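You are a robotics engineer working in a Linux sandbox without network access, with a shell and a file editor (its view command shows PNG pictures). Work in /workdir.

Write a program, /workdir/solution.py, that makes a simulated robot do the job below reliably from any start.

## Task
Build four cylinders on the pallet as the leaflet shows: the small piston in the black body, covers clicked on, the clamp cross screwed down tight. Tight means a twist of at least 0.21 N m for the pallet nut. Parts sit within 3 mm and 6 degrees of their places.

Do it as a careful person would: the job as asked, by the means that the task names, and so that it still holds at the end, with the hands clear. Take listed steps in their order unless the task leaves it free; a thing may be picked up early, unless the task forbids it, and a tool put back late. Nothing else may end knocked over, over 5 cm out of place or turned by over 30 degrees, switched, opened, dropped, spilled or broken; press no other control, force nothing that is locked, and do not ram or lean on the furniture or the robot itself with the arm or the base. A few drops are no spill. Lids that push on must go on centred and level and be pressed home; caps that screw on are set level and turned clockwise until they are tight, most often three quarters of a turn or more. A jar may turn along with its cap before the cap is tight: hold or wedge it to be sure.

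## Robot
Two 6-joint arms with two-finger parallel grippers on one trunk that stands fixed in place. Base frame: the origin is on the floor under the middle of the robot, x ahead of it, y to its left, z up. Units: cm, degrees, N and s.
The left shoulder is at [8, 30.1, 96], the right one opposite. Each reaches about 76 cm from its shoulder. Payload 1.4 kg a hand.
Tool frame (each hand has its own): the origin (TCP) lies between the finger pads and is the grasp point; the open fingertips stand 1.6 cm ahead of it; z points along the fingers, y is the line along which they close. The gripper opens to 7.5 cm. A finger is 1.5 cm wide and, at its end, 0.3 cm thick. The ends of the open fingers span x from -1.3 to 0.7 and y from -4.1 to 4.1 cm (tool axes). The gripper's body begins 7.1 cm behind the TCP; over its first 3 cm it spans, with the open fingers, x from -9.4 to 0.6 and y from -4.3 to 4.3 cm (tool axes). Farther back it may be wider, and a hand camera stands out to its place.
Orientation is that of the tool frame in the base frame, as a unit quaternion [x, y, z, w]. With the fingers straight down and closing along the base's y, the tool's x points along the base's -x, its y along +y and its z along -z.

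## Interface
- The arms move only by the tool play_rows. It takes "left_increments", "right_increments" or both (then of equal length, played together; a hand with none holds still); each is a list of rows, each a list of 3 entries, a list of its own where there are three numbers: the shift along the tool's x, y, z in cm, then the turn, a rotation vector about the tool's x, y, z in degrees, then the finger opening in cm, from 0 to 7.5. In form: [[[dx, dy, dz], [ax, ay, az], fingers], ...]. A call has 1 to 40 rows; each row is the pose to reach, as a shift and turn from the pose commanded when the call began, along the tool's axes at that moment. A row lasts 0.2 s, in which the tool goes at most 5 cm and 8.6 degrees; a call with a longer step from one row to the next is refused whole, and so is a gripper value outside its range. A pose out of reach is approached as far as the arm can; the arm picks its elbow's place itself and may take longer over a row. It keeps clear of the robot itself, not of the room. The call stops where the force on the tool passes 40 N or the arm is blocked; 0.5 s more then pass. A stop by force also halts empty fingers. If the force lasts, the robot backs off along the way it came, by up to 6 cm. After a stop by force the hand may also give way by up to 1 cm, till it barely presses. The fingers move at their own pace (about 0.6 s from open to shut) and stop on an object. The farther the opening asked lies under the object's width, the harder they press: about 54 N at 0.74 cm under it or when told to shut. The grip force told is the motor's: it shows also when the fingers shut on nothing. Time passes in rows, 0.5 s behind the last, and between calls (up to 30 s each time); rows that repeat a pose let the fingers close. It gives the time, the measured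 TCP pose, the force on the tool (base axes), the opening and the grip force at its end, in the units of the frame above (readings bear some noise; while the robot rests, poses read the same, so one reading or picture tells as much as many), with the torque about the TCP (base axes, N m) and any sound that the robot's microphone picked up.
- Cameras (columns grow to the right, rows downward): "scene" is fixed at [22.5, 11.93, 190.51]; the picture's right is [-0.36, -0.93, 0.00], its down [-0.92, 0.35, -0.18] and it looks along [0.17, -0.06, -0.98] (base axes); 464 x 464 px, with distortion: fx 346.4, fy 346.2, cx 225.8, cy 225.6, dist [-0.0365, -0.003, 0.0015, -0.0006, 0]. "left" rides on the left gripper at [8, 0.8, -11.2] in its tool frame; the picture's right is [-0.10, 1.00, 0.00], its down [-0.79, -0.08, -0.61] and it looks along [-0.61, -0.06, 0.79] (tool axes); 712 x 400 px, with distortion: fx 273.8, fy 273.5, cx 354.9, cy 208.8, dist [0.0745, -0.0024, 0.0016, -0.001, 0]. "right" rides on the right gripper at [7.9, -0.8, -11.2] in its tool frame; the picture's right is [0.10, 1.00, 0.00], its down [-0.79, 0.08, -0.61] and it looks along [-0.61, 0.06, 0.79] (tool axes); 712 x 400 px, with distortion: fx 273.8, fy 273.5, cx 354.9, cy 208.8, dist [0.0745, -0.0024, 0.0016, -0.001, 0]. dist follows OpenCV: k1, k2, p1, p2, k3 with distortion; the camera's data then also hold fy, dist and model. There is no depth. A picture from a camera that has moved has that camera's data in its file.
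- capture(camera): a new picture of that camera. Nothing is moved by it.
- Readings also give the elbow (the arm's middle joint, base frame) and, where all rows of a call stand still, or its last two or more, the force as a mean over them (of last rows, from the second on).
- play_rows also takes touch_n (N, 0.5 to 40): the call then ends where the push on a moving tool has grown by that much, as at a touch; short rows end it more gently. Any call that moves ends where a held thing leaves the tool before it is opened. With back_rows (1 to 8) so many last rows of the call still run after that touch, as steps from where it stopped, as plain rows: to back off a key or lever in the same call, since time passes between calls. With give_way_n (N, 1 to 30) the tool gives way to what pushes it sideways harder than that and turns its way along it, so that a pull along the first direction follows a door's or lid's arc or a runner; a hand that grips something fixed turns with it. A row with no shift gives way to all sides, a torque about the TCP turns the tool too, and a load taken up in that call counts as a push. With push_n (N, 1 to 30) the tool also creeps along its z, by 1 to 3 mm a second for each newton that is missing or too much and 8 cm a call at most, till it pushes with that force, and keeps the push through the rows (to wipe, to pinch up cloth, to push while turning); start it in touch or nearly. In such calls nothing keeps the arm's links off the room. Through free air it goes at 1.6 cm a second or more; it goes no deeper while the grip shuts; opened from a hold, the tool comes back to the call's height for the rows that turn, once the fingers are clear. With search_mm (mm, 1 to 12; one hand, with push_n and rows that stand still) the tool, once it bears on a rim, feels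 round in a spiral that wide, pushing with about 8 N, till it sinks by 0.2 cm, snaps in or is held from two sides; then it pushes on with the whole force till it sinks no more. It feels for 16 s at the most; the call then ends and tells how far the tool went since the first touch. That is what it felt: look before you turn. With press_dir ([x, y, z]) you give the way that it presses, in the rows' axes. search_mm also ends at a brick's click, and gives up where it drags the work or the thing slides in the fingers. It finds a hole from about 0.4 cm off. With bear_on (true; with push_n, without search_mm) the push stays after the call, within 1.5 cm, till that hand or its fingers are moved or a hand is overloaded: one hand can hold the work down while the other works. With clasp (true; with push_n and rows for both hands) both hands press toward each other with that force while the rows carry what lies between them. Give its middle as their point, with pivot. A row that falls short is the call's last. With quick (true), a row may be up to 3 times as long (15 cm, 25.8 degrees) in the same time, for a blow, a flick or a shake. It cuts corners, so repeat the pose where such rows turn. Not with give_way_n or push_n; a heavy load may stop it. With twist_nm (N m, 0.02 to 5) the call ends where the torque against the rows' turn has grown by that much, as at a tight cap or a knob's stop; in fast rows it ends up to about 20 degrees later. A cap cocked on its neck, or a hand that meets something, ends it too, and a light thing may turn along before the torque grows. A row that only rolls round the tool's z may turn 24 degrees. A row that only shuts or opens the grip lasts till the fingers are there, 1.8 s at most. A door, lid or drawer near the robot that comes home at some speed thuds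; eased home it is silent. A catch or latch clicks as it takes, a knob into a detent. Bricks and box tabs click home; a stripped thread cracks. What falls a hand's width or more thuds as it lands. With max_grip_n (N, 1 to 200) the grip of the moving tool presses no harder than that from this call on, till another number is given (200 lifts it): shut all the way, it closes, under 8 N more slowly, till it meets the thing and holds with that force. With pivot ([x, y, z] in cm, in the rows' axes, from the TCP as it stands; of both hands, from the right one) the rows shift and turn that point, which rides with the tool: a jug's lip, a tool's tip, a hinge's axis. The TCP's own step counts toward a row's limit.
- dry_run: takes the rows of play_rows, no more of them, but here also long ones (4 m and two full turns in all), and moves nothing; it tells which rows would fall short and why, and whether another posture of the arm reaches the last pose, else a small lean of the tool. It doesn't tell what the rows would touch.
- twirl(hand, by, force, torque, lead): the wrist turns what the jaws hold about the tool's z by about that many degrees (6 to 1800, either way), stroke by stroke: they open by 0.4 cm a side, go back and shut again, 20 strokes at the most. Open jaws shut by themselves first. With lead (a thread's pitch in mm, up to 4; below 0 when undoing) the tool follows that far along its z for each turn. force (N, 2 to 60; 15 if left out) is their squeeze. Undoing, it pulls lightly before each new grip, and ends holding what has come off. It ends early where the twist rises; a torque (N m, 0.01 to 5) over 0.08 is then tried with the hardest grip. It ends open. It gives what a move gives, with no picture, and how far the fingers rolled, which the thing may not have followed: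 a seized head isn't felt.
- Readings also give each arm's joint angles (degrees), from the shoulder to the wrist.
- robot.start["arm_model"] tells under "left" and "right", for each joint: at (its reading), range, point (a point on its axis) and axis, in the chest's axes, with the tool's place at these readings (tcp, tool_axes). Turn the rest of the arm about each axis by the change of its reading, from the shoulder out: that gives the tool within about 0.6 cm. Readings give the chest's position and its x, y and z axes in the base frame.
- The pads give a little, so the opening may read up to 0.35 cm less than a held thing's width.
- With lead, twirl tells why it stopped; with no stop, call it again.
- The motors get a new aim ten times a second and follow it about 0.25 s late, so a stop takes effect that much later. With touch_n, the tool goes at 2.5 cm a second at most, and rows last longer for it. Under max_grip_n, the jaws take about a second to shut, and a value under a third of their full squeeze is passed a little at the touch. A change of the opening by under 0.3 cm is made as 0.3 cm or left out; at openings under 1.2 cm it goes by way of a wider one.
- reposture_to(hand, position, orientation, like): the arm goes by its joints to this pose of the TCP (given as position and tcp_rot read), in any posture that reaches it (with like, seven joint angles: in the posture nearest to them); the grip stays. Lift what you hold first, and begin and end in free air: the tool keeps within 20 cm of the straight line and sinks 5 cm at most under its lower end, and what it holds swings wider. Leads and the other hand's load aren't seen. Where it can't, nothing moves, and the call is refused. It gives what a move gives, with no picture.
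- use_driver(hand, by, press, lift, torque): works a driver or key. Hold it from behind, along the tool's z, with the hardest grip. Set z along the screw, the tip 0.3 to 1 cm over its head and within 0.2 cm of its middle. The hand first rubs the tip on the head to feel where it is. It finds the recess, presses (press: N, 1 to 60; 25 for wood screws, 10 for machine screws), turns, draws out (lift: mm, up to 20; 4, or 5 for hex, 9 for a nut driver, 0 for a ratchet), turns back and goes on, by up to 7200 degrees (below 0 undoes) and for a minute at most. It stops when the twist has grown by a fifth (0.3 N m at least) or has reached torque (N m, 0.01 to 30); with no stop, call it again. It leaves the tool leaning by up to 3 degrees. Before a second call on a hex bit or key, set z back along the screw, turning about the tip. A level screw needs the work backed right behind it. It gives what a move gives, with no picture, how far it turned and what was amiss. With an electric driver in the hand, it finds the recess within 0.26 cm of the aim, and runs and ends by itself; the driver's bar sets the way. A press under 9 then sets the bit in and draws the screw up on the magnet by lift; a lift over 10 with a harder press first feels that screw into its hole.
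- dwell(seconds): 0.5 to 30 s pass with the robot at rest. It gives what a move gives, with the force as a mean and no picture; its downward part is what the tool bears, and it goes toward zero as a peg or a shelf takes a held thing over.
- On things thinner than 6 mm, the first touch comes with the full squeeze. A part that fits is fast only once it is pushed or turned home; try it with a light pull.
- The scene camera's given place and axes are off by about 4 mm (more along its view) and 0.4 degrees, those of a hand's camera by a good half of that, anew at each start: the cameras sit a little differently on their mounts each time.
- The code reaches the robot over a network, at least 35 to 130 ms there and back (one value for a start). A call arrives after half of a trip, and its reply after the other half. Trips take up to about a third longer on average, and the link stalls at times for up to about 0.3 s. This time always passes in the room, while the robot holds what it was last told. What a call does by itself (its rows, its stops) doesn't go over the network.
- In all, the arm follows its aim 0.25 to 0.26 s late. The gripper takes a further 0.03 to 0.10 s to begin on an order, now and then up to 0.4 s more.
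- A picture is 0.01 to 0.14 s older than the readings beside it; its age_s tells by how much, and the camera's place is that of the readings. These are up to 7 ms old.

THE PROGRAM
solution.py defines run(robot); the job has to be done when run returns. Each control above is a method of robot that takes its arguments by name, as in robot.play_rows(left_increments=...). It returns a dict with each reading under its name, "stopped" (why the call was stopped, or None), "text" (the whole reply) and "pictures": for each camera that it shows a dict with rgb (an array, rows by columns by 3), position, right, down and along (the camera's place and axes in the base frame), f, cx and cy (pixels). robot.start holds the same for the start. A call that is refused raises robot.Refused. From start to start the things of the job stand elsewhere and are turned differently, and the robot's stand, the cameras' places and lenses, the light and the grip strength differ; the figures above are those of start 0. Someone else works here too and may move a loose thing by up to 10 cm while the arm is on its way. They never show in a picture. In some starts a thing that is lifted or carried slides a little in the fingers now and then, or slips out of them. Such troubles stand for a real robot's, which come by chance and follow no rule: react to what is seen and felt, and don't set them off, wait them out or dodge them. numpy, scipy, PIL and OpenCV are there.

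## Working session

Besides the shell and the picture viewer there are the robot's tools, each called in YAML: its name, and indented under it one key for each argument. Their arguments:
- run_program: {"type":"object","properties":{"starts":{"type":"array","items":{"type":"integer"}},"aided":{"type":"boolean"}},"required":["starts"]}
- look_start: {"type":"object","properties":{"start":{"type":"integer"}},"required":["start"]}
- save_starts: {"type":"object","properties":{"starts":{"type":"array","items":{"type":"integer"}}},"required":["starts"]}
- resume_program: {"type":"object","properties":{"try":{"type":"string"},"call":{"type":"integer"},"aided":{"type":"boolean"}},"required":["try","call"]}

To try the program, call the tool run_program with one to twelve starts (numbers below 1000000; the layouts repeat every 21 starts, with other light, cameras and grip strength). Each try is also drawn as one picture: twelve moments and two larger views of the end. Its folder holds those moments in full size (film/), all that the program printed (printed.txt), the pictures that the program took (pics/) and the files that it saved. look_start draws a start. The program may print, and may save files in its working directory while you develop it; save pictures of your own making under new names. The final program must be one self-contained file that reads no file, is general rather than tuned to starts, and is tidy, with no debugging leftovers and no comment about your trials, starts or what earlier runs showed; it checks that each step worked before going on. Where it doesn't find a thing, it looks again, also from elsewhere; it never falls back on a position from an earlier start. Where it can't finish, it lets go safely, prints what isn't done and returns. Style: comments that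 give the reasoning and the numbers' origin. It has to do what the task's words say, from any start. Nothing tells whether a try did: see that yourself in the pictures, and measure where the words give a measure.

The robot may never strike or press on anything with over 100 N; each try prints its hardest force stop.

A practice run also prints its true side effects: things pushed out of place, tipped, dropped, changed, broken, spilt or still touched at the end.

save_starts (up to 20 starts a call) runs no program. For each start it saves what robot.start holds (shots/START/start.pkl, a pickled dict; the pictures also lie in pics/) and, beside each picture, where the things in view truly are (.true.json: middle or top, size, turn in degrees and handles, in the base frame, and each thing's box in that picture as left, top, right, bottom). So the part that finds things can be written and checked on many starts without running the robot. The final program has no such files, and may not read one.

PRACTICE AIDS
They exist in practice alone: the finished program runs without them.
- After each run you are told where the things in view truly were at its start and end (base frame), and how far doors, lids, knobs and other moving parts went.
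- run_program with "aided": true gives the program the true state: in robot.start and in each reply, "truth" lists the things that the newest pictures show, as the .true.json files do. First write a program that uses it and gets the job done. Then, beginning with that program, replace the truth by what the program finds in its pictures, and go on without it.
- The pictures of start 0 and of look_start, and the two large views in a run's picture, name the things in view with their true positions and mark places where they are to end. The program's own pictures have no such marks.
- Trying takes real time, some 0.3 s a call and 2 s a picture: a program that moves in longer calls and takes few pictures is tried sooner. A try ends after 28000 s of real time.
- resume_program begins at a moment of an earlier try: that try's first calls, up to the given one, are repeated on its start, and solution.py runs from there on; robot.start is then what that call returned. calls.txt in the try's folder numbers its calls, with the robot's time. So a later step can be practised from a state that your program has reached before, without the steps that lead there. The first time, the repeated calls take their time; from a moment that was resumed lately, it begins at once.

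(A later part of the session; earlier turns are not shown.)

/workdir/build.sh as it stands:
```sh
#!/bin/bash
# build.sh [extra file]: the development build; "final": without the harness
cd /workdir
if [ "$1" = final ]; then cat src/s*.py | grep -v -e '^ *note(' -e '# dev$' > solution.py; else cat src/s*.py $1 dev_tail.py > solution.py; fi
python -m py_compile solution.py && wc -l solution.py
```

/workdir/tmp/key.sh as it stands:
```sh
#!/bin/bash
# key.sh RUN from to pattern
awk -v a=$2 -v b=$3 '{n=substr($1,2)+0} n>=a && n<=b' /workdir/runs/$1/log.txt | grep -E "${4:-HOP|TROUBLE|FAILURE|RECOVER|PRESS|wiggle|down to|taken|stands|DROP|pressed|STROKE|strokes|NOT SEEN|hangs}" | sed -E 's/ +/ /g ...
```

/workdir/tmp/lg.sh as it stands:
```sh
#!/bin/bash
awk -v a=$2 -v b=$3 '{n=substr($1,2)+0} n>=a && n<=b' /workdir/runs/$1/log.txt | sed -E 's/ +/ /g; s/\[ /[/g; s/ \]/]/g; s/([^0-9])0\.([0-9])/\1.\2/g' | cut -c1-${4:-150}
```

resume_program:
  try: "023_start73"
  call: 269

```text
start 73: the program ran to its end; ended at 343 s after 40 calls; force stops 0; side effects: none; picture: runs/026_start73/film.png
truly, at the start (base frame, cm): cylinder pallet middle [70.5, 33.0, 78.0], turned -17.0 degrees; cylinder body middle [34.4, 8.7, 75.6], turned -46.0 degrees; large piston middle [67.0, -1.0, 76.3], turned 6.0 degrees; return spring middle [63.9, -36.5, 74.8], turned -4.0 degrees; cylinder body middle [42.8, -2.0, 75.6], turned 53.0 degrees; small piston middle [50.3, -20.0, 76.3], turned 29.0 degrees; return spring middle [48.7, -36.0, 74.8], turned 88.0 degrees; cylinder body middle [37.1, 21.1, 75.6], turned -83.0 degrees; large piston middle [39.9, -38.5, 76.3], turned -34.0 degrees; return spring middle [31.5, -11.7, 74.8], turned 162.0 degrees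; cylinder body middle [60.9, 18.6, 75.6], turned -39.0 degrees; large piston middle [48.5, -42.5, 76.3], turned 25.0 degrees; return spring middle [38.0, -22.1, 74.8], turned -165.0 degrees; clamp cross middle [62.3, -23.4, 75.1], turned -63.0 degrees; cylinder cover middle [53.6, 21.4, 74.7], turned 101.0 degrees; cylinder cover middle [36.5, -29.1, 74.7], turned 59.0 degrees
truly, at the end (base frame, cm): cylinder pallet middle [56.5, -3.0, 79.0], turned -90.0 degrees; cylinder body middle [59.8, 0.4, 77.4], turned -85.0 degrees; large piston middle [67.0, -1.0, 76.3], turned 6.0 degrees; return spring middle [63.9, -36.5, 74.8], turned -4.0 degrees; cylinder body middle [59.8, -6.4, 77.4], turned 87.0 degrees; small piston middle [59.8, -6.4, 78.5], turned 46.0 degrees; return spring middle [48.7, -36.0, 74.8], turned 88.0 degrees; cylinder body middle [53.1, 0.4, 77.4], turned -98.0 degrees; return spring middle [31.5, -11.7, 74.8], turned 162.0 degrees; cylinder body middle [53.0, -6.4, 77.4], turned -35.0 degrees; large piston middle [53.0, -6.4, 78.5], turned 63.0 degrees; return spring middle [38.0, -22.1, 74.8], turned -165.0 degrees; clamp cross middle [62.3, -23.4, 75.1], turned -63.0 degrees; cylinder cover middle [53.6, 21.4, 74.7], turned 101.0 degrees; cylinder cover middle [36.5, -29.1, 74.7], turned 59.0 degrees; cylinder cover middle [64.2, 11.1, 74.7], turned 37.0 degrees
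seated True
real 43 cpu 7
```

```bash
cd /workdir && tmp/key.sh 026_start73 0 60 'STANCE|stands|HOP|SEATED|taken|down to|FAIL' 200
```

```text
[17 314] STANCE .5124087591240876 137.0 27.667217582643556
[17 314] stands large piston [.29 -.01 .49] lean 27.7
[17 314] HOP large piston [54.46 -6.63] right cost 1.0 tilt 20 yaw 35 Grip lean 28 to 0 [54.16 -6.62 76.35] True
[29 326] taken large piston width .86 off [-.01 -.08 .79]
[31 329] down to 0 [.01 .01 .4]
[33 334] down to 0 [.02 .04 -.08]
[37 336] stands large piston [-.01 .03 -.03] lean .3
[37 336] SEATED True
```

```bash
cd /workdir && ./build.sh && cp solution.py runs/sol027.py
```

```text
2754 solution.py
```

run_program:
  starts: [80,81,82,83,84,85,86,87,88,90,91,131]
  aided: true

```text
start 80: the program ran to its end; ended at 895 s after 661 calls; force stops 0; side effects: none; picture: runs/027_start80/film.png
truly, at the start (base frame, cm): cylinder pallet middle [50.0, 37.1, 78.0], turned 118.0 degrees; cylinder body middle [35.0, 28.9, 75.6], turned -136.0 degrees; large piston middle [58.8, 13.6, 76.3], turned 51.0 degrees; return spring middle [25.9, -15.4, 74.8], turned 29.0 degrees; cylinder body middle [42.6, 22.7, 75.6], turned 174.0 degrees; small piston middle [32.4, -9.7, 76.3], turned -5.0 degrees; return spring middle [31.9, 6.0, 74.8], turned 67.0 degrees; cylinder body middle [23.6, 28.1, 75.6], turned 166.0 degrees; large piston middle [27.0, -9.5, 76.3], turned 68.0 degrees; return spring middle [43.6, -8.9, 74.8], turned 89.0 degrees; cylinder body middle [56.8, 20.9, 75.6], turned 48.0 degrees; large piston middle [36.0, -14.5, 76.3], turned -57.0 degrees; return spring middle [49.3, -8.5, 74.8], turned -151.0 degrees; clamp cross middle [42.6, -27.7, 75.1], turned 94.0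 degrees; cylinder cover middle [32.1, 18.7, 74.7], turned 114.0 degrees; cylinder cover middle [28.0, 41.7, 74.7], turned -160.0 degrees
truly, at the end (base frame, cm): cylinder pallet middle [46.5, 7.0, 79.0], turned -90.0 degrees; cylinder body middle [43.0, 3.6, 77.4], turned -92.0 degrees; large piston middle [43.0, 3.6, 78.5], turned 36.0 degrees; cylinder body middle [49.8, 3.6, 77.4], turned 153.0 degrees; small piston middle [49.8, 3.6, 78.5], turned 19.0 degrees; cylinder body middle [43.1, 10.5, 77.4], turned 77.0 degrees; large piston middle [49.9, 10.3, 78.5], turned 103.0 degrees; cylinder body middle [49.9, 10.4, 77.4], turned 73.0 degrees; large piston middle [43.1, 10.5, 78.5], turned -27.0 degrees; clamp cross middle [46.5, 7.0, 81.1], turned 90.0 degrees; cylinder cover middle [49.9, 10.4, 79.2], turned 134.0 degrees; cylinder cover middle [49.8, 3.6, 79.2], turned 119.0 degrees; cylinder cover middle [43.1, 10.5, 79.2], turned -54.0 degrees; cylinder cover middle [43.0, 3.6, 79.2], turned 84.0 degrees; pallet nut middle [46.5, 7.0, 83.5], turned 51.0 degrees; yellow patch lead middle [29.0, 68.0, 74.3]
The four cylinders are built and clamped.
real 1199 cpu 98

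start 81: the program ran to its end; ended at 976 s after 773 calls; force stops 0; side effects: none; picture: runs/027_start81/film.png
truly, at the start (base frame, cm): cylinder pallet middle [53.3, 28.3, 78.0], turned 91.0 degrees; cylinder body middle [40.1, 22.7, 75.6], turned 18.0 degrees; large piston middle [36.9, -10.5, 76.3], turned -7.0 degrees; return spring middle [35.5, 15.3, 74.8], turned 138.0 degrees; cylinder body middle [62.0, 12.6, 75.6], turned 41.0 degrees; small piston middle [38.6, 8.4, 76.3], turned -74.0 degrees; return spring middle [48.6, -10.4, 74.8], turned -3.0 degrees; cylinder body middle [61.1, 44.9, 75.6], turned -112.0 degrees; large piston middle [48.6, -6.2, 76.3], turned 21.0 degrees; return spring middle [33.9, -4.7, 74.8], turned -106.0 degrees; cylinder body middle [34.8, 39.5, 75.6], turned -164.0 degrees; large piston middle [56.7, -9.8, 76.3], turned -116.0 degrees; return spring middle [39.5, -27.2, 74.8], turned -111.0 degrees; clamp cross middle [57.8, -25.2, 75.1], turned -19.0 degrees; cylinder cover middle [33.0, -17.0, 74.7], turned 165.0 degrees; cylinder cover middle [46.1, -23.6, 74.7], turned -38.0 degrees
truly, at the end (base frame, cm): cylinder pallet middle [51.5, 7.0, 79.0], turned -90.0 degrees; cylinder body middle [48.0, 3.6, 77.4], turned 38.0 degrees; large piston middle [55.0, 10.3, 78.5], turned 16.0 degrees; cylinder body middle [54.9, 3.5, 77.4], turned 20.0 degrees; small piston middle [54.9, 3.5, 78.5], turned -71.0 degrees; cylinder body middle [48.2, 10.4, 77.4], turned -153.0 degrees; large piston middle [48.2, 10.4, 78.5], turned 35.0 degrees; cylinder body middle [55.0, 10.3, 77.4], turned -166.0 degrees; large piston middle [48.0, 3.6, 78.5], turned -97.0 degrees; clamp cross middle [51.5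, 7.0, 81.1], turned -1.0 degrees; cylinder cover middle [55.0, 10.3, 79.2], turned -135.0 degrees; cylinder cover middle [48.0, 3.6, 79.2], turned -9.0 degrees; cylinder cover middle [54.9, 3.5, 79.2], turned -8.0 degrees; cylinder cover middle [48.2, 10.4, 79.2], turned 41.0 degrees; pallet nut middle [51.5, 7.0, 83.5], turned 110.0 degrees; green patch lead middle [50.4, 68.0, 74.3]
The four cylinders are built and clamped.
real 1363 cpu 96

start 82: the program ran to its end; ended at 921 s after 729 calls; force stops 0; side effects: none; picture: runs/027_start82/film.png
truly, at the start (base frame, cm): cylinder pallet middle [54.7, 48.5, 78.0], turned -55.0 degrees; cylinder body middle [56.0, 28.8, 75.6], turned 4.0 degrees; large piston middle [45.7, -15.8, 76.3], turned -25.0 degrees; return spring middle [54.7, -5.3, 74.8], turned -167.0 degrees; cylinder body middle [39.9, 26.6, 75.6], turned -72.0 degrees; small piston middle [45.2, -30.1, 76.3], turned 174.0 degrees; return spring middle [39.3, 12.1, 74.8], turned 178.0 degrees; cylinder body middle [30.9, 43.1, 75.6], turned 134.0 degrees; large piston middle [65.1, -20.8, 76.3], turned 160.0 degrees; return spring middle [65.0, -16.6, 74.8], turned 71.0 degrees; cylinder body middle [32.3, 9.0, 75.6], turned -174.0 degrees; large piston middle [39.8, -15.7, 76.3], turned -142.0 degrees; return spring middle [38.6, -29.7, 74.8], turned 108.0 degrees; clamp cross middle [54.1, -13.8, 75.1], turned 92.0 degrees; cylinder cover middle [35.1, 0.7, 74.7], turned 81.0 degrees; cylinder cover middle [33.0, -8.2, 74.7], turned 46.0 degrees
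truly, at the end (base frame, cm): cylinder pallet middle [51.5, 12.0, 79.0], turned -90.0 degrees; cylinder body middle [55.0, 15.3, 77.4], turned 18.0 degrees; large piston middle [48.2, 15.4, 78.5], turned 0.0 degrees; cylinder body middle [54.9, 8.5, 77.4], turned -93.0 degrees; small piston middle [54.9, 8.5, 78.5], turned -148.0 degrees; cylinder body middle [48.2, 15.4, 77.4], turned 81.0 degrees; large piston middle [48.1, 8.6, 78.5], turned -170.0 degrees; cylinder body middle [48.1, 8.6, 77.4], turned 170.0 degrees; large piston middle [55.0, 15.3, 78.5], turned -112.0 degrees; clamp cross middle [51.5, 12.0, 81.1], turned 89.0 degrees; cylinder cover middle [55.0, 15.3, 79.2], turned 126.0 degrees; cylinder cover middle [54.9, 8.5, 79.2], turned 75.0 degrees; cylinder cover middle [48.1, 8.6, 79.2], turned -104.0 degrees; cylinder cover middle [48.2, 15.4, 79.2], turned -98.0 degrees; pallet nut middle [51.5, 12.0, 83.5], turned 5.0 degrees; yellow patch lead middle [34.0, 73.0, 74.3]
The four cylinders are built and clamped.
real 1284 cpu 90

start 83: the program ran to its end; ended at 939 s after 721 calls; force stops 0; side effects: none; picture: runs/027_start83/film.png
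truly, at the start (base frame, cm): cylinder pallet middle [60.3, 42.5, 78.0], turned 80.0 degrees; cylinder body middle [34.5, 45.0, 75.6], turned 141.0 degrees; large piston middle [42.3, -20.6, 76.3], turned -133.0 degrees; return spring middle [57.5, -27.2, 74.8], turned 127.0 degrees; cylinder body middle [58.8, 25.9, 75.6], turned -147.0 degrees; small piston middle [42.6, -25.5, 76.3], turned -134.0 degrees; return spring middle [30.4, -9.7, 74.8], turned 178.0 degrees; cylinder body middle [47.4, 31.1, 75.6], turned -134.0 degrees; large piston middle [57.7, -9.5, 76.3], turned -163.0 degrees; return spring middle [54.5, -17.0, 74.8], turned -158.0 degrees; cylinder body middle [30.5, 10.7, 75.6], turned 70.0 degrees; large piston middle [41.0, 7.8, 76.3], turned -81.0 degrees; return spring middle [56.1, -20.7, 74.8], turned -112.0 degrees; clamp cross middle [39.4, -10.6, 75.1], turned 115.0 degrees; cylinder cover middle [33.8, 0.7, 74.7], turned -77.0 degrees; cylinder cover middle [60.7, 18.6, 74.7], turned -152.0 degrees
truly, at the end (base frame, cm): cylinder pallet middle [51.5, 7.0, 79.0], turned -90.0 degrees; cylinder body middle [55.0, 10.3, 77.4], turned 135.0 degrees; large piston middle [48.0, 3.6, 78.5], turned -109.0 degrees; cylinder body middle [54.9, 3.6, 77.4], turned -173.0 degrees; small piston middle [54.9, 3.6, 78.5], turned -105.0 degrees; cylinder body middle [48.2, 10.3, 77.4], turned -159.0 degrees; large piston middle [48.2, 10.3, 78.5], turned -139.0 degrees; cylinder body middle [48.0, 3.6, 77.4], turned 48.0 degrees; clamp cross middle [51.5, 6.9, 81.1], turned 180.0 degrees; cylinder cover middle [54.9, 3.6, 79.2], turned -63.0 degrees; cylinder cover middle [48.0, 3.6, 79.2], turned -163.0 degrees; cylinder cover middle [55.0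, 10.3, 79.2], turned -179.0 degrees; cylinder cover middle [48.2, 10.3, 79.2], turned -89.0 degrees; pallet nut middle [51.5, 7.0, 83.5], turned -176.0 degrees; yellow patch lead middle [34.0, 68.0, 74.3]; green patch lead middle [42.2, 68.0, 74.3]
The four cylinders are built and clamped.
real 1292 cpu 82

start 84: the program ran to its end; ended at 919 s after 698 calls; force stops 0; side effects: none; picture: runs/027_start84/film.png
truly, at the start (base frame, cm): cylinder pallet middle [58.7, 44.3, 78.0], turned 17.0 degrees; cylinder body middle [35.8, 37.7, 75.6], turned -153.0 degrees; large piston middle [51.9, -32.7, 76.3], turned -146.0 degrees; return spring middle [36.0, -24.6, 74.8], turned -107.0 degrees; cylinder body middle [61.1, 28.0, 75.6], turned -14.0 degrees; small piston middle [44.5, -23.7, 76.3], turned 100.0 degrees; return spring middle [64.9, -19.4, 74.8], turned -88.0 degrees; cylinder body middle [29.3, 57.8, 75.6], turned -97.0 degrees; large piston middle [46.4, -9.7, 76.3], turned -125.0 degrees; return spring middle [40.2, -27.4, 74.8], turned 115.0 degrees; cylinder body middle [44.1, 53.1, 75.6], turned -168.0 degrees; large piston middle [39.6, -18.5, 76.3], turned 65.0 degrees; return spring middle [29.2, -23.9, 74.8], turned 2.0 degrees; clamp cross middle [54.9, -15.7, 75.1], turned -177.0 degrees; cylinder cover middle [44.1, 28.6, 74.7], turned 111.0 degrees; cylinder cover middle [55.9, -0.3, 74.7], turned 9.0 degrees
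truly, at the end (base frame, cm): cylinder pallet middle [51.5, 12.0, 79.0], turned -90.0 degrees; cylinder body middle [54.9, 15.4, 77.4], turned -151.0 degrees; large piston middle [48.0, 8.7, 78.5], turned -95.0 degrees; cylinder body middle [54.8, 8.6, 77.4], turned -39.0 degrees; cylinder body middle [48.1, 15.4, 77.4], turned -172.0 degrees; large piston middle [54.9, 15.4, 78.5], turned -95.0 degrees; cylinder body middle [48.0, 8.6, 77.4], turned 162.0 degrees; large piston middle [48.1, 15.4, 78.5], turned 100.0 degrees; clamp cross middle [51.5, 12.0, 81.1], turned 179.0 degrees; cylinder cover middle [54.8, 8.6, 79.2], turned 85.0 degrees; cylinder cover middle [48.0, 8.6, 79.2], turned -27.0 degrees; cylinder cover middle [48.1, 15.4, 79.2], turned -33.0 degrees; cylinder cover middle [54.9, 15.4, 79.2], turned 21.0 degrees; pallet nut middle [51.5, 12.0, 83.5], turned 93.0 degrees; yellow patch lead middle [34.0, 73.0, 74.3]; green patch lead middle [42.2, 73.0, 74.3]
The four cylinders are built and clamped.
real 1286 cpu 81

start 85: the program ran to its end; ended at 1019 s after 771 calls; force stops 0; side effects: none; picture: runs/027_start85/film.png
truly, at the start (base frame, cm): cylinder pallet middle [56.9, 26.0, 78.0], turned 94.0 degrees; cylinder body middle [44.6, 35.3, 75.6], turned 94.0 degrees; large piston middle [42.3, -32.3, 76.3], turned -118.0 degrees; return spring middle [33.7, -32.3, 74.8], turned 137.0 degrees; cylinder body middle [43.4, 22.6, 75.6], turned 54.0 degrees; small piston middle [41.3, 14.1, 76.3], turned 121.0 degrees; return spring middle [46.9, -0.9, 74.8], turned 4.0 degrees; cylinder body middle [62.5, 38.6, 75.6], turned 81.0 degrees; large piston middle [52.2, -42.8, 76.3], turned -156.0 degrees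; return spring middle [39.6, -27.8, 74.8], turned 13.0 degrees; cylinder body middle [68.3, 4.4, 75.6], turned -68.0 degrees; large piston middle [44.3, -41.1, 76.3], turned -149.0 degrees; return spring middle [38.2, -35.4, 74.8], turned -87.0 degrees; clamp cross middle [62.0, -24.1, 75.1], turned -141.0 degrees; cylinder cover middle [49.8, 41.8, 74.7], turned 107.0 degrees; cylinder cover middle [43.0, -7.4, 74.7], turned -166.0 degrees
truly, at the end (base frame, cm): cylinder pallet middle [56.5, 2.0, 79.0], turned -90.0 degrees; cylinder body middle [53.1, -1.5, 77.4], turned 84.0 degrees; large piston middle [53.1, -1.5, 78.5], turned -83.0 degrees; cylinder body middle [59.9, -1.5, 77.4], turned 74.0 degrees; small piston middle [59.9, -1.6, 78.5], turned 101.0 degrees; cylinder body middle [53.1, 5.4, 77.4], turned 47.0 degrees; large piston middle [59.9, 5.3, 78.5], turned -96.0 degrees; cylinder body middle [59.9, 5.3, 77.4], turned -109.0 degrees; large piston middle [53.1, 5.4, 78.5], turned -101.0 degrees; clamp cross middle [56.5, 2.0, 81.1], turned -92.0 degrees; cylinder cover middle [53.1, 5.4, 79.2], turned 67.0 degrees; cylinder cover middle [59.9, 5.3, 79.2], turned -171.0 degrees; cylinder cover middle [53.1, -1.5, 79.2], turned 13.0 degrees; cylinder cover middle [59.9, -1.5, 79.2], turned 117.0 degrees; pallet nut middle [56.5, 2.0, 83.5], turned 132.0 degrees; yellow patch lead middle [39.0, 63.0, 74.3]
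The four cylinders are built and clamped.
real 1372 cpu 86

start 86: the program ran to its end; ended at 987 s after 734 calls; force stops 1, the hardest at 40 N; side effects: none; picture: runs/027_start86/film.png
truly, at the start (base frame, cm): cylinder pallet middle [69.1, 33.3, 78.0], turned -127.0 degrees; cylinder body middle [43.2, 20.2, 75.6], turned -144.0 degrees; large piston middle [57.0, 10.3, 76.3], turned 115.0 degrees; return spring middle [37.9, -35.3, 74.8], turned 71.0 degrees; cylinder body middle [50.1, 15.5, 75.6], turned 178.0 degrees; small piston middle [52.0, -41.9, 76.3], turned 39.0 degrees; return spring middle [44.4, -39.7, 74.8], turned 51.0 degrees; cylinder body middle [41.0, 29.8, 75.6], turned -64.0 degrees; large piston middle [40.2, -28.3, 76.3], turned -42.0 degrees; return spring middle [60.7, -37.6, 74.8], turned 150.0 degrees; cylinder body middle [36.2, 38.0, 75.6], turned -64.0 degrees; large piston middle [36.3, -43.2, 76.3], turned -120.0 degrees; return spring middle [72.9, -35.6, 74.8], turned 137.0 degrees; clamp cross middle [59.3, -23.6, 75.1], turned 100.0 degrees; cylinder cover middle [42.0, -6.1, 74.7], turned 91.0 degrees; cylinder cover middle [63.8, 18.7, 74.7], turned -95.0 degrees
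truly, at the end (base frame, cm): cylinder pallet middle [56.5, -3.0, 79.0], turned -90.0 degrees; cylinder body middle [60.0, 0.4, 77.4], turned 165.0 degrees; large piston middle [53.2, 0.5, 78.5], turned 100.0 degrees; cylinder body middle [59.9, -6.4, 77.4], turned -152.0 degrees; small piston middle [59.9, -6.4, 78.5], turned 78.0 degrees; cylinder body middle [53.2, 0.5, 77.4], turned -99.0 degrees; large piston middle [53.1, -6.3, 78.5], turned -23.0 degrees; cylinder body middle [53.1, -6.3, 77.4], turned -90.0 degrees; large piston middle [60.0, 0.4, 78.5], turned -58.0 degrees; clamp cross middle [56.5, -3.0, 81.1], turned 89.0 degrees; cylinder cover middle [59.9, -6.4, 79.2], turned 102.0 degrees; cylinder cover middle [53.2, 0.5, 79.2], turned -120.0 degrees; cylinder cover middle [53.1, -6.3, 79.2], turned -165.0 degrees; cylinder cover middle [60.0, 0.4, 79.2], turned 133.0 degrees; pallet nut middle [56.5, -3.0, 83.5], turned -117.0 degrees; yellow patch lead middle [39.0, 58.0, 74.3]
The four cylinders are built and clamped.
real 1392 cpu 88

start 87: the program ran to its end; ended at 905 s after 692 calls; force stops 0; side effects: none; picture: runs/027_start87/film.png
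truly, at the start (base frame, cm): cylinder pallet middle [49.6, 34.1, 78.0], turned -9.0 degrees; cylinder body middle [60.1, 12.2, 75.6], turned -116.0 degrees; large piston middle [47.1, -28.7, 76.3], turned 154.0 degrees; return spring middle [61.0, 0.8, 74.8], turned -91.0 degrees; cylinder body middle [29.0, -12.3, 75.6], turned -146.0 degrees; small piston middle [30.1, -1.4, 76.3], turned 165.0 degrees; return spring middle [41.4, -28.2, 74.8], turned -150.0 degrees; cylinder body middle [32.6, 15.9, 75.6], turned 112.0 degrees; large piston middle [32.6, -20.7, 76.3], turned 96.0 degrees; return spring middle [37.4, 1.8, 74.8], turned 152.0 degrees; cylinder body middle [31.2, 8.2, 75.6], turned 74.0 degrees; large piston middle [37.5, 7.3, 76.3], turned -46.0 degrees; return spring middle [24.8, -18.7, 74.8], turned 63.0 degrees; clamp cross middle [44.5, -17.7, 75.1], turned -113.0 degrees; cylinder cover middle [22.9, 1.0, 74.7], turned 106.0 degrees; cylinder cover middle [33.7, 34.1, 74.7], turned -118.0 degrees
truly, at the end (base frame, cm): cylinder pallet middle [46.5, 2.0, 79.0], turned -90.0 degrees; cylinder body middle [43.1, -1.5, 77.4], turned -97.0 degrees; large piston middle [43.1, -1.5, 78.5], turned -171.0 degrees; cylinder body middle [49.8, -1.5, 77.4], turned -120.0 degrees; small piston middle [49.8, -1.6, 78.5], turned 149.0 degrees; cylinder body middle [43.1, 5.3, 77.4], turned 106.0 degrees; large piston middle [43.1, 5.3, 78.5], turned 120.0 degrees; cylinder body middle [49.9, 5.3, 77.4], turned 122.0 degrees; large piston middle [49.9, 5.3, 78.5], turned -42.0 degrees; clamp cross middle [46.5, 1.9, 81.1], turned -91.0 degrees; cylinder cover middle [43.1, 5.3, 79.2], turned 121.0 degrees; cylinder cover middle [49.8, -1.5,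 79.2], turned -163.0 degrees; cylinder cover middle [43.1, -1.5, 79.2], turned 29.0 degrees; cylinder cover middle [49.9, 5.3, 79.2], turned 117.0 degrees; pallet nut middle [46.5, 2.0, 83.5], turned -84.0 degrees; green patch lead middle [37.2, 63.0, 74.3]
The four cylinders are built and clamped.
real 1259 cpu 92

start 88: the program ran to its end; ended at 1029 s after 778 calls; force stops 0; side effects: none; picture: runs/027_start88/film.png
truly, at the start (base frame, cm): cylinder pallet middle [60.0, 34.8, 78.0], turned 105.0 degrees; cylinder body middle [61.7, 53.5, 75.6], turned 37.0 degrees; large piston middle [71.9, -19.0, 76.3], turned -19.0 degrees; return spring middle [36.9, 23.5, 74.8], turned 81.0 degrees; cylinder body middle [39.5, 44.6, 75.6], turned -10.0 degrees; small piston middle [47.6, -6.1, 76.3], turned 97.0 degrees; return spring middle [39.8, -8.6, 74.8], turned -121.0 degrees; cylinder body middle [46.3, 36.1, 75.6], turned -79.0 degrees; large piston middle [38.7, 5.5, 76.3], turned -28.0 degrees; return spring middle [45.5, -20.3, 74.8], turned -109.0 degrees; cylinder body middle [50.3, 51.4, 75.6], turned 64.0 degrees; large piston middle [34.2, -8.7, 76.3], turned -50.0 degrees; return spring middle [54.8, -29.4, 74.8], turned -82.0 degrees; clamp cross middle [61.6, -6.7, 75.1], turned -115.0 degrees; cylinder cover middle [41.2, 16.5, 74.7], turned -50.0 degrees; cylinder cover middle [35.8, 35.8, 74.7], turned -121.0 degrees
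truly, at the end (base frame, cm): cylinder pallet middle [56.5, 12.0, 79.0], turned -90.0 degrees; cylinder body middle [53.1, 8.7, 77.4], turned 6.0 degrees; large piston middle [53.1, 8.7, 78.5], turned 11.0 degrees; cylinder body middle [59.9, 8.6, 77.4], turned -74.0 degrees; cylinder body middle [53.2, 15.4, 77.4], turned -115.0 degrees; large piston middle [53.2, 15.4, 78.5], turned -9.0 degrees; cylinder body middle [60.0, 15.4, 77.4], turned 45.0 degrees; large piston middle [60.0, 15.4, 78.5], turned -9.0 degrees; clamp cross middle [56.5, 12.0, 81.1], turned -91.0 degrees; cylinder cover middle [59.9, 8.6, 79.2], turned -55.0 degrees; cylinder cover middle [53.2, 15.4, 79.2], turned -146.0 degrees; cylinder cover middle [60.0, 15.4, 79.2], turned 37.0 degrees; cylinder cover middle [53.1, 8.7, 79.2], turned 118.0 degrees; pallet nut middle [56.5, 12.0, 83.5], turned 164.0 degrees; yellow patch lead middle [39.0, 73.0, 74.3]; green patch lead middle [47.2, 73.0, 74.3]
The four cylinders are built and clamped.
real 1470 cpu 102

start 90: the program ran to its end; ended at 961 s after 844 calls; force stops 0; side effects: none; picture: runs/027_start90/film.png
truly, at the start (base frame, cm): cylinder pallet middle [67.1, 43.3, 78.0], turned 161.0 degrees; cylinder body middle [37.6, 55.0, 75.6], turned -166.0 degrees; large piston middle [47.7, -2.9, 76.3], turned -51.0 degrees; return spring middle [34.7, 16.7, 74.8], turned 40.0 degrees; cylinder body middle [68.8, 21.6, 75.6], turned 153.0 degrees; small piston middle [40.6, 4.4, 76.3], turned 150.0 degrees; return spring middle [39.0, -19.7, 74.8], turned -147.0 degrees; cylinder body middle [48.9, 30.0, 75.6], turned 13.0 degrees; large piston middle [34.7, -22.3, 76.3], turned 171.0 degrees; return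 spring middle [45.5, -11.6, 74.8], turned 48.0 degrees; cylinder body middle [42.6, 29.3, 75.6], turned -94.0 degrees; large piston middle [33.9, -6.1, 76.3], turned 109.0 degrees; return spring middle [35.1, 3.1, 74.8], turned -85.0 degrees; clamp cross middle [58.0, -7.4, 75.1], turned 124.0 degrees; cylinder cover middle [34.1, 21.9, 74.7], turned 91.0 degrees; cylinder cover middle [42.3, 10.3, 74.7], turned -84.0 degrees
truly, at the end (base frame, cm): cylinder pallet middle [56.5, 12.0, 79.0], turned -90.0 degrees; cylinder body middle [53.1, 8.6, 77.4], turned 155.0 degrees; large piston middle [59.9, 15.3, 78.5], turned -28.0 degrees; cylinder body middle [59.9, 8.5, 77.4], turned 136.0 degrees; cylinder body middle [53.2, 15.4, 77.4], turned -9.0 degrees; large piston middle [53.1, 8.6, 78.5], turned -147.0 degrees; cylinder body middle [60.0, 15.3, 77.4], turned -76.0 degrees; large piston middle [53.2, 15.4, 78.5], turned 143.0 degrees; clamp cross middle [56.5, 12.0, 81.1], turned 179.0 degrees; cylinder cover middle [60.0, 15.3, 79.2], turned 115.0 degrees; cylinder cover middle [59.9, 8.5, 79.2], turned -80.0 degrees; cylinder cover middle [53.2, 15.4, 79.2], turned -73.0 degrees; cylinder cover middle [53.1, 8.6, 79.2], turned -172.0 degrees; pallet nut middle [56.5, 12.0, 83.5], turned 55.0 degrees; green patch lead middle [55.4, 73.0, 74.3]
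The four cylinders are built and clamped.
real 1448 cpu 103

start 91: the program ran to its end; ended at 908 s after 703 calls; force stops 0; side effects: none; picture: runs/027_start91/film.png
truly, at the start (base frame, cm): cylinder pallet middle [56.5, 42.2, 78.0], turned -127.0 degrees; cylinder body middle [31.7, 29.3, 75.6], turned 3.0 degrees; large piston middle [59.5, 18.9, 76.3], turned 126.0 degrees; return spring middle [34.1, -29.1, 74.8], turned 52.0 degrees; cylinder body middle [34.4, 2.1, 75.6], turned -156.0 degrees; small piston middle [35.7, -22.1, 76.3], turned -52.0 degrees; return spring middle [38.7, 10.2, 74.8], turned 67.0 degrees; cylinder body middle [40.7, 34.7, 75.6], turned -87.0 degrees; large piston middle [38.9, -6.4, 76.3], turned 121.0 degrees; return spring middle [51.5, -24.9, 74.8], turned -20.0 degrees; cylinder body middle [42.9, 23.3, 75.6], turned -78.0 degrees; large piston middle [49.1, -17.6, 76.3], turned 101.0 degrees; return spring middle [29.2, -17.3, 74.8], turned 170.0 degrees; clamp cross middle [58.7, -12.2, 75.1], turned 164.0 degrees; cylinder cover middle [42.0, 45.9, 74.7], turned -47.0 degrees; cylinder cover middle [29.9, 22.8, 74.7], turned 149.0 degrees
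truly, at the end (base frame, cm): cylinder pallet middle [51.5, 7.0, 79.0], turned -90.0 degrees; cylinder body middle [48.1, 3.6, 77.4], turned 43.0 degrees; large piston middle [48.1, 10.3, 78.5], turned 111.0 degrees; cylinder body middle [54.8, 3.5, 77.4], turned -147.0 degrees; large piston middle [54.8, 10.4, 78.5], turned 147.0 degrees; cylinder body middle [54.9, 10.4, 77.4], turned -48.0 degrees; large piston middle [48.0, 3.7, 78.5], turned 125.0 degrees; clamp cross middle [51.5, 7.0, 81.1], turned 179.0 degrees; cylinder cover middle [54.9, 10.4, 79.2], turned -67.0 degrees; cylinder cover middle [48.1, 10.4, 79.2], turned 170.0 degrees; cylinder cover middle [54.8, 3.5, 79.2], turned 3.0 degrees; cylinder cover middle [48.1, 3.6, 79.2], turned -31.0 degrees; pallet nut middle [51.5, 7.0, 83.5], turned -5.0 degrees; yellow patch lead middle [34.0, 68.0, 74.3]; green patch lead middle [42.2, 68.0, 74.3]; green patch lead middle [50.4, 68.0, 74.3]
The four cylinders are built and clamped.
real 1281 cpu 84

start 131: the program ran to its end; ended at 1013 s after 773 calls; force stops 0; side effects: none; picture: runs/027_start131/film.png
truly, at the start (base frame, cm): cylinder pallet middle [62.8, 30.2, 78.0], turned -93.0 degrees; cylinder body middle [43.0, 9.0, 75.6], turned -168.0 degrees; large piston middle [80.3, -23.0, 76.3], turned 167.0 degrees; return spring middle [51.4, -11.7, 74.8], turned 166.0 degrees; cylinder body middle [44.0, 41.7, 75.6], turned 100.0 degrees; small piston middle [41.5, -33.7, 76.3], turned -50.0 degrees; return spring middle [49.6, -38.1, 74.8], turned -84.0 degrees; cylinder body middle [49.0, 31.3, 75.6], turned -161.0 degrees; large piston middle [49.1, -32.0, 76.3], turned -17.0 degrees; return spring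 middle [37.4, 16.5, 74.8], turned -87.0 degrees; cylinder body middle [42.7, 49.7, 75.6], turned 81.0 degrees; large piston middle [36.8, -19.8, 76.3], turned -5.0 degrees; return spring middle [59.5, -30.0, 74.8], turned 145.0 degrees; clamp cross middle [63.8, -15.3, 75.1], turned 96.0 degrees; cylinder cover middle [43.1, 18.9, 74.7], turned -4.0 degrees; cylinder cover middle [34.8, 21.3, 74.7], turned 10.0 degrees
truly, at the end (base frame, cm): cylinder pallet middle [56.5, 7.0, 79.0], turned -90.0 degrees; cylinder body middle [53.0, 3.6, 77.4], turned -179.0 degrees; large piston middle [53.1, 3.6, 78.5], turned -163.0 degrees; cylinder body middle [59.9, 3.5, 77.4], turned 30.0 degrees; cylinder body middle [53.1, 10.3, 77.4], turned 171.0 degrees; cylinder body middle [59.9, 10.3, 77.4], turned -23.0 degrees; large piston middle [59.9, 10.3, 78.5], turned 31.0 degrees; clamp cross middle [56.5, 7.0, 81.1], turned 89.0 degrees; cylinder cover middle [53.0, 3.6, 79.2], turned 5.0 degrees; cylinder cover middle [53.1, 10.3, 79.2], turned 0.0 degrees; cylinder cover middle [59.9, 10.3, 79.2], turned 149.0 degrees; cylinder cover middle [59.9, 3.5, 79.2], turned -38.0 degrees; pallet nut middle [56.5, 7.0, 83.5], turned 116.0 degrees; green patch lead middle [47.2, 68.0, 74.3]; green patch lead middle [55.4, 68.0, 74.3]
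The four cylinders are built and clamped.
real 1427 cpu 93
```

```bash
cd /workdir; for s in 80 81 82 83 84 85 86 87 88 90 91 131; do echo "== $s"; grep -E 'FAILURE|TROUBLE|DROPPED|FALLEN|STANCE|NOT SEEN|THREAD|RECOVER|stopped|counts \[\(' runs/027_start$s/log.txt | cut -c1-260; done
```

```text
== 80
[137 144] FAILURE the hand met something over the silver body
[165 182] FALLEN? red body [31.09 28.94 74.55] lean 16
[647 878]     l 17 rows [47.09  7.4  84.63] lag [0. 0. 0.] F [ 0.3 -0.5  1.2] T [ 0.1  -0.17 -0.03] w 3.06 {'twist_nm': 0.15} ['stopped in row 14 (left hand): the torque grew by the amount asked; the commanded pose is now the measured one']
== 81
[321 325] STANCE 0.5595238095238095 117.6 1.425128184708439
[755 954]     l 16 rows [51.02  6.93 84.81] lag [0. 0. 0.] F [ 1.9 -1.2  2.5] T [ 0.16  0.09 -0.07] w 3.05 {'twist_nm': 0.15} ['stopped in row 15 (left hand): the torque grew by the amount asked; the commanded pose is now the measured one']
== 82
[297 294] STANCE 0.7800687285223366 58.2 2.707458721558258
[718 909]     l 17 rows [51.63 11.7  84.55] lag [0. 0. 0.] F [-0.6  0.1  0.5] T [0.17 0.01 0.  ] w 3.08 {'twist_nm': 0.15} ['stopped in row 3 (left hand): the torque grew by the amount asked; the commanded pose is now the measured one']
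== 83
[704 919]     l 17 rows [51.27  7.19 84.68] lag [0. 0. 0.] F [ 0.7 -0.2  1.1] T [ 0.04 -0.12 -0.03] w 3.06 {'twist_nm': 0.15} ['stopped in row 16 (left hand): the torque grew by the amount asked; the commanded pose is now the measured one']
== 84
[686 906]     l 17 rows [50.9  12.41 84.77] lag [0. 0. 0.] F [ 0.5 -0.8 -0.6] T [ 0.14 -0.16  0.  ] w 3.02 {'twist_nm': 0.15} ['stopped in row 11 (left hand): the torque grew by the amount asked; the commanded pose is now the measured one']
== 85
[750 996]     l 11 rows [56.54  2.79 84.6 ] lag [0. 0. 0.] F [ 0.8 -0.9  0.8] T [ 0.18 -0.08 -0.04] w 3.06 {'twist_nm': 0.15} ['stopped in row 11 (left hand): the torque grew by the amount asked; the commanded pose is now the measured one']
== 86
[391 463]     r 5 rows [59.5   0.04 82.5 ] lag [0. 0. 0.] F [ 4.7  3.1 -0.3] T [0.03 0.02 0.  ] w 2.52  ['stops so far: 1, the hardest at 40 N', 'stopped in row 1 (right hand): the force on the tool passed its limit at 40 N (the readings are from after the sto
[718 970]     r 14 rows [55.49 -3.4  84.5 ] lag [0. 0. 0.] F [0.6 0.9 1.5] T [0.13 0.32 0.03] w 3.04 {'twist_nm': 0.15} ['stops so far: 1, the hardest at 40 N', 'stopped in row 10 (right hand): the torque grew by the amount asked; the commanded pose is now the
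== 87
[40 34] counts [('large piston', 2), ('spring', 5)]
[681 892]     l 17 rows [47.09  2.15 84.48] lag [0. 0. 0.] F [-0.2 -0.1  0.9] T [-0.14 -0.23  0.  ] w 3.0 {'twist_nm': 0.15} ['stopped in row 12 (left hand): the torque grew by the amount asked; the commanded pose is now the measured one']
== 88
[46 36] counts [('spring', 6)]
[765 1015]     l 14 rows [56.32 12.38 84.76] lag [0. 0. 0.] F [0.6 0.6 2.1] T [ 0.03 -0.17 -0.02] w 3.08 {'twist_nm': 0.15} ['stopped in row 9 (left hand): the torque grew by the amount asked; the commanded pose is now the measured one']
== 90
[834 950]     l 14 rows [55.85 12.02 84.76] lag [0. 0. 0.] F [ 1.5 -2.   1.8] T [ 0.19 -0.02  0.  ] w 3.0 {'twist_nm': 0.15} ['stopped in row 10 (left hand): the torque grew by the amount asked; the commanded pose is now the measured one']
== 91
[693 897]     l 17 rows [51.42  7.02 84.88] lag [0. 0. 0.] F [ 1.4  1.1 -1.3] T [-0.03 -0.02 -0.03] w 3.02 {'twist_nm': 0.15} ['stopped in row 10 (left hand): the torque grew by the amount asked; the commanded pose is now the measured one']
== 131
[321 341] STANCE 0.6559546313799622 105.8 6.216681125322747
[761 1000]     l 14 rows [55.84  7.44 84.61] lag [0. 0. 0.] F [-1.8  0.9 -1.4] T [ 0.1  -0.14 -0.04] w 3.07 {'twist_nm': 0.15} ['stopped in row 6 (left hand): the torque grew by the amount asked; the commanded pose is now the measured one']
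```

```bash
cd /workdir && tmp/lg.sh 027_start86 378 396 210; echo; tmp/key.sh 027_start131 305 350 'STANCE|stands|HOP|taken|down to|FAIL' 200; echo; tmp/lg.sh 027_start80 130 142 210;  tmp/key.sh 027_start80 142 200 'HOP|FALL|looked for|FAIL' 200
```

```text
[378 453] r 4 rows [59.02 -.2 81.06] lag [-.02 .03 -.27] F [1.4 .8 .2] T [0. .03 -.01] w 3.81 
[378 453] down to 3.0300000000000002 [.02 .1 .07]
[379 454] r 1 rows [59.06 -.24 81.01] lag [-.06 .07 -.22] F [.1 0. .3] T [.02 .02 0.] w 5.0 
[380 456] r 4 rows [59.13 -.13 84.05] lag [-.08 .01 .32] F [4.6 2.7 -.8] T [.04 -.01 .02] w 5.0 
[381 456] look shift [-0. -.04 -.04] [.01 .01 .01] basepl:.98/76 cover:.92/70 largep:.87/28 blackb:.78/73 pallet:.82/209 redbod:.93/21 cover:.84/45 largep:.88/10 smallp:.81/37 silver:.88/33
[381 456] stands cover [.01 .05 .18] lean .1
[381 456] PRESS cover right tilt 30
[382 457] r 2 rows [59.53 .06 84.59] lag [-.21 -.12 -.51] F [-5.6 -2.9 -.7] T [.05 -.06 .01] w 2.52 
[383 457] look shift [0. 0. 0.] [-0. -0. -0.] basepl:.21/75 cover:.10/74 largep:.14/21 blackb:.13/55 pallet:.17/196 redbod:.14/18 cover:.00/45 largep:.00/8 smallp:.14/32 silver:.23/25
[384 458] r 2 rows [58.84 -.38 83.48] lag [.47 .31 .69] F [.8 .4 -1.1] T [0. .01 .03] w 2.52 
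[386 458] drift 3.353109359741211
[387 460] r 2 rows [58.97 -.28 83.69] lag [.34 .21 .46] F [-3.7 -2.1 -.6] T [-.01 .01 .02] w 2.52 
[389 460] drift .41997694969177246
[389 460] look shift [-.72 -.36 -.18] [.05 .13 .04] basepl:.97/102 cover:.98/66 largep:.19/33 blackb:.81/71 pallet:.87/282 redbod:.86/20 cover:.89/44 largep:.67/8 smallp:.84/34 silver:.28/56
[390 462] r 4 rows [60.01 .28 84.22] lag [-.69 -.36 -1.92] F [-24.6 -14.6 2.1] T [-.03 .08 -.01] w 2.52 
[391 463] r 5 rows [59.5 .04 82.5] lag [0. 0. 0.] F [4.7 3.1 -.3] T [.03 .02 0.] w 2.52 ['stops so far: 1, the hardest at 40 N', 'stopped in row 1 (right hand): the force on the tool passed its limit at 40 N (t
[392 464] r 2 rows [59.65 .27 83.8] lag [-.36 -.35 -2.02] F [-6.2 -4. -.2] T [-.03 -.06 .01] w 2.52 ['stops so far: 1, the hardest at 40 N']
[393 468] r 16 rows [59.21 -.17 81.42] lag [-1.27 -.84 -3.42] F [3.2 1.2 4.4] T [-.02 .06 0.] w 2.52 ['heard: snap', 'stops so far: 1, the hardest at 40 N']
[394 470] r 8 rows [59.53 -.03 81.55] lag [-4.4 -2.79 -9.02] F [-5. -2.1 11.7] T [-.08 .02 .01] w 2.52 ['stops so far: 1, the hardest at 40 N']
[394 470] pressed 12 [.19 .04 -.06]
[395 473] r 13 rows [58.49 -.75 83.81] lag [-.09 -.08 -.85] F [.5 .2 -.4] T [-.01 .06 .01] w 2.52 ['stops so far: 1, the hardest at 40 N']

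[307 328] down to 2.1 [.02 0. .05]
[308 330] down to .4 [.04 .05 0.]
[321 341] STANCE .6559546313799622 105.8 6.216681125322747
[321 341] stands large piston [.32 .07 .15] lean 6.2
[321 341] HOP large piston [53.08 3.91] left cost .0 tilt 20 yaw -30 Grip lean 6 to 0 [52.76 3.84 76.35] True
[331 360] taken large piston width .86 off [.28 -.04 .89]
[333 361] down to 0 [.08 -.02 .02]
[336 364] stands large piston [-0. -.01 -.02] lean .2
[336 364] HOP large piston [49.48 -31.81] right cost 1.0 tilt 40 yaw 0 Grip lean 0 to 0 [52.59 10.59 76.2] True
[345 376] taken large piston width .83 off [.22 .02 .82]

[130 132] l 5 rows [50.14 3.79 81.54] lag [.07 -.19 .52] F [0. .8 .8] T [-.04 -.03 -.04] w 5.0 
[132 132] drift .7576587200164795
[132 132] look shift [-.01 0. -.03] [.01 .02 .01] basepl:.98/117 clampc:.97/68 nut:.85/54 largep:.87/60 spring:.85/18 spring:.83/18 pallet:.89/421 blackb:.84/57 redbod:.93/80
[132 132] stands black body [-.03 -.05 .03] lean .3
[132 132] HOP silver body [24.8 29.1] right cost 1.1 tilt 35 yaw 80 Grip lean 0 to 0 [43.77 10.68 75.8] True
[133 136] l 16 rows [33.22 42.76 96.9] lag [-.02 -.08 .11] F [1. .1 0.] T [.01 -.01 .03] w 5.0 
[134 142] r 27 rows [24.71 28.86 81.58] lag [.04 -.06 -.43] F [1.5 5.5 .2] T [-.06 -.02 -.02] w 5.8 
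[136 142] drift .3423500657081604
[136 142] look shift [.04 -.1 -.1] [-.22 .05 .01] redbod:.99/90 cover:.98/50 silver:.85/73
[136 142] gap 1.4 miss [.01 -.03 4.82]
[137 144] r 4 rows [24.86 28.73 79.97] lag [0. 0. 0.] F [-.8 -.7 .5] T [-.02 -.01 -.01] w 5.8 ["right hand out of reach, approached as far as the arm can: row 2 (row 2: the arm would meet the robot's body; shor
[137 144] FAILURE the hand met something over the silver body
[138 145] r 1 rows [24.91 28.75 79.99] lag [-.05 -.02 -.02] F [-.2 .8 .9] T [-.02 .03 -.03] w 6.41 
[139 146] r 4 rows [24.91 28.62 82.17] lag [0. .11 .83] F [-1.6 -6. -.8] T [.1 .01 -.04] w 6.41 
[139 146] HOP silver body [24.79 29.1] left cost .6 tilt 25 yaw 75 Grip lean 0 to 0 [43.77 10.68 75.8] True
[140 152] r 26 rows [33.54 -42.56 96.74] lag [-.34 -.15 .28] F [2.2 -.7 1.3] T [-.04 -.01 .02] w 6.41 
[141 156] l 15 rows [24.77 28.86 81.24] lag [-.03 .04 -.07] F [.7 1. .5] T [-.03 .04 .01] w 5.8 
[142 156] look shift [-.05 .07 .04] [-.08 .05 .1] cover:.86/23 redbod:.98/83 cover:.70/50 silver:.78/70
[142 156] gap 1.4 miss [-.04 .05 4.61]
[145 158] looked for ['cover'] new []
[149 162] looked for ['cover'] new []
[151 167] looked for ['cover'] new []
[154 169] looked for ['cover'] new []
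[161 176] looked for ['cover'] new []
[161 176] HOP red body [36.32 29.47] left cost .5 tilt 30 yaw 0 Grip lean 0 to 0 [43.57 3.88 75.8] True
[163 179] looked for ['red body'] new []
[165 182] looked for ['red body'] new []
[165 182] FALLEN? red body [31.09 28.94 74.55] lean 16
[167 188] looked for ['red body'] new []
[169 190] looked for ['red body'] new [('red body', array([30.99, 29.34]))]
[171 194] HOP red body [30.95 29.34] left cost .8 tilt 30 yaw -45 Grip lean 0 to 0 [43.58 3.87 75.8] True
[193 220] HOP large piston [27.12 -8.69] left cost .0 tilt 20 yaw -60 Grip lean 0 to 0 [50.61 10.5 76.2] True
```

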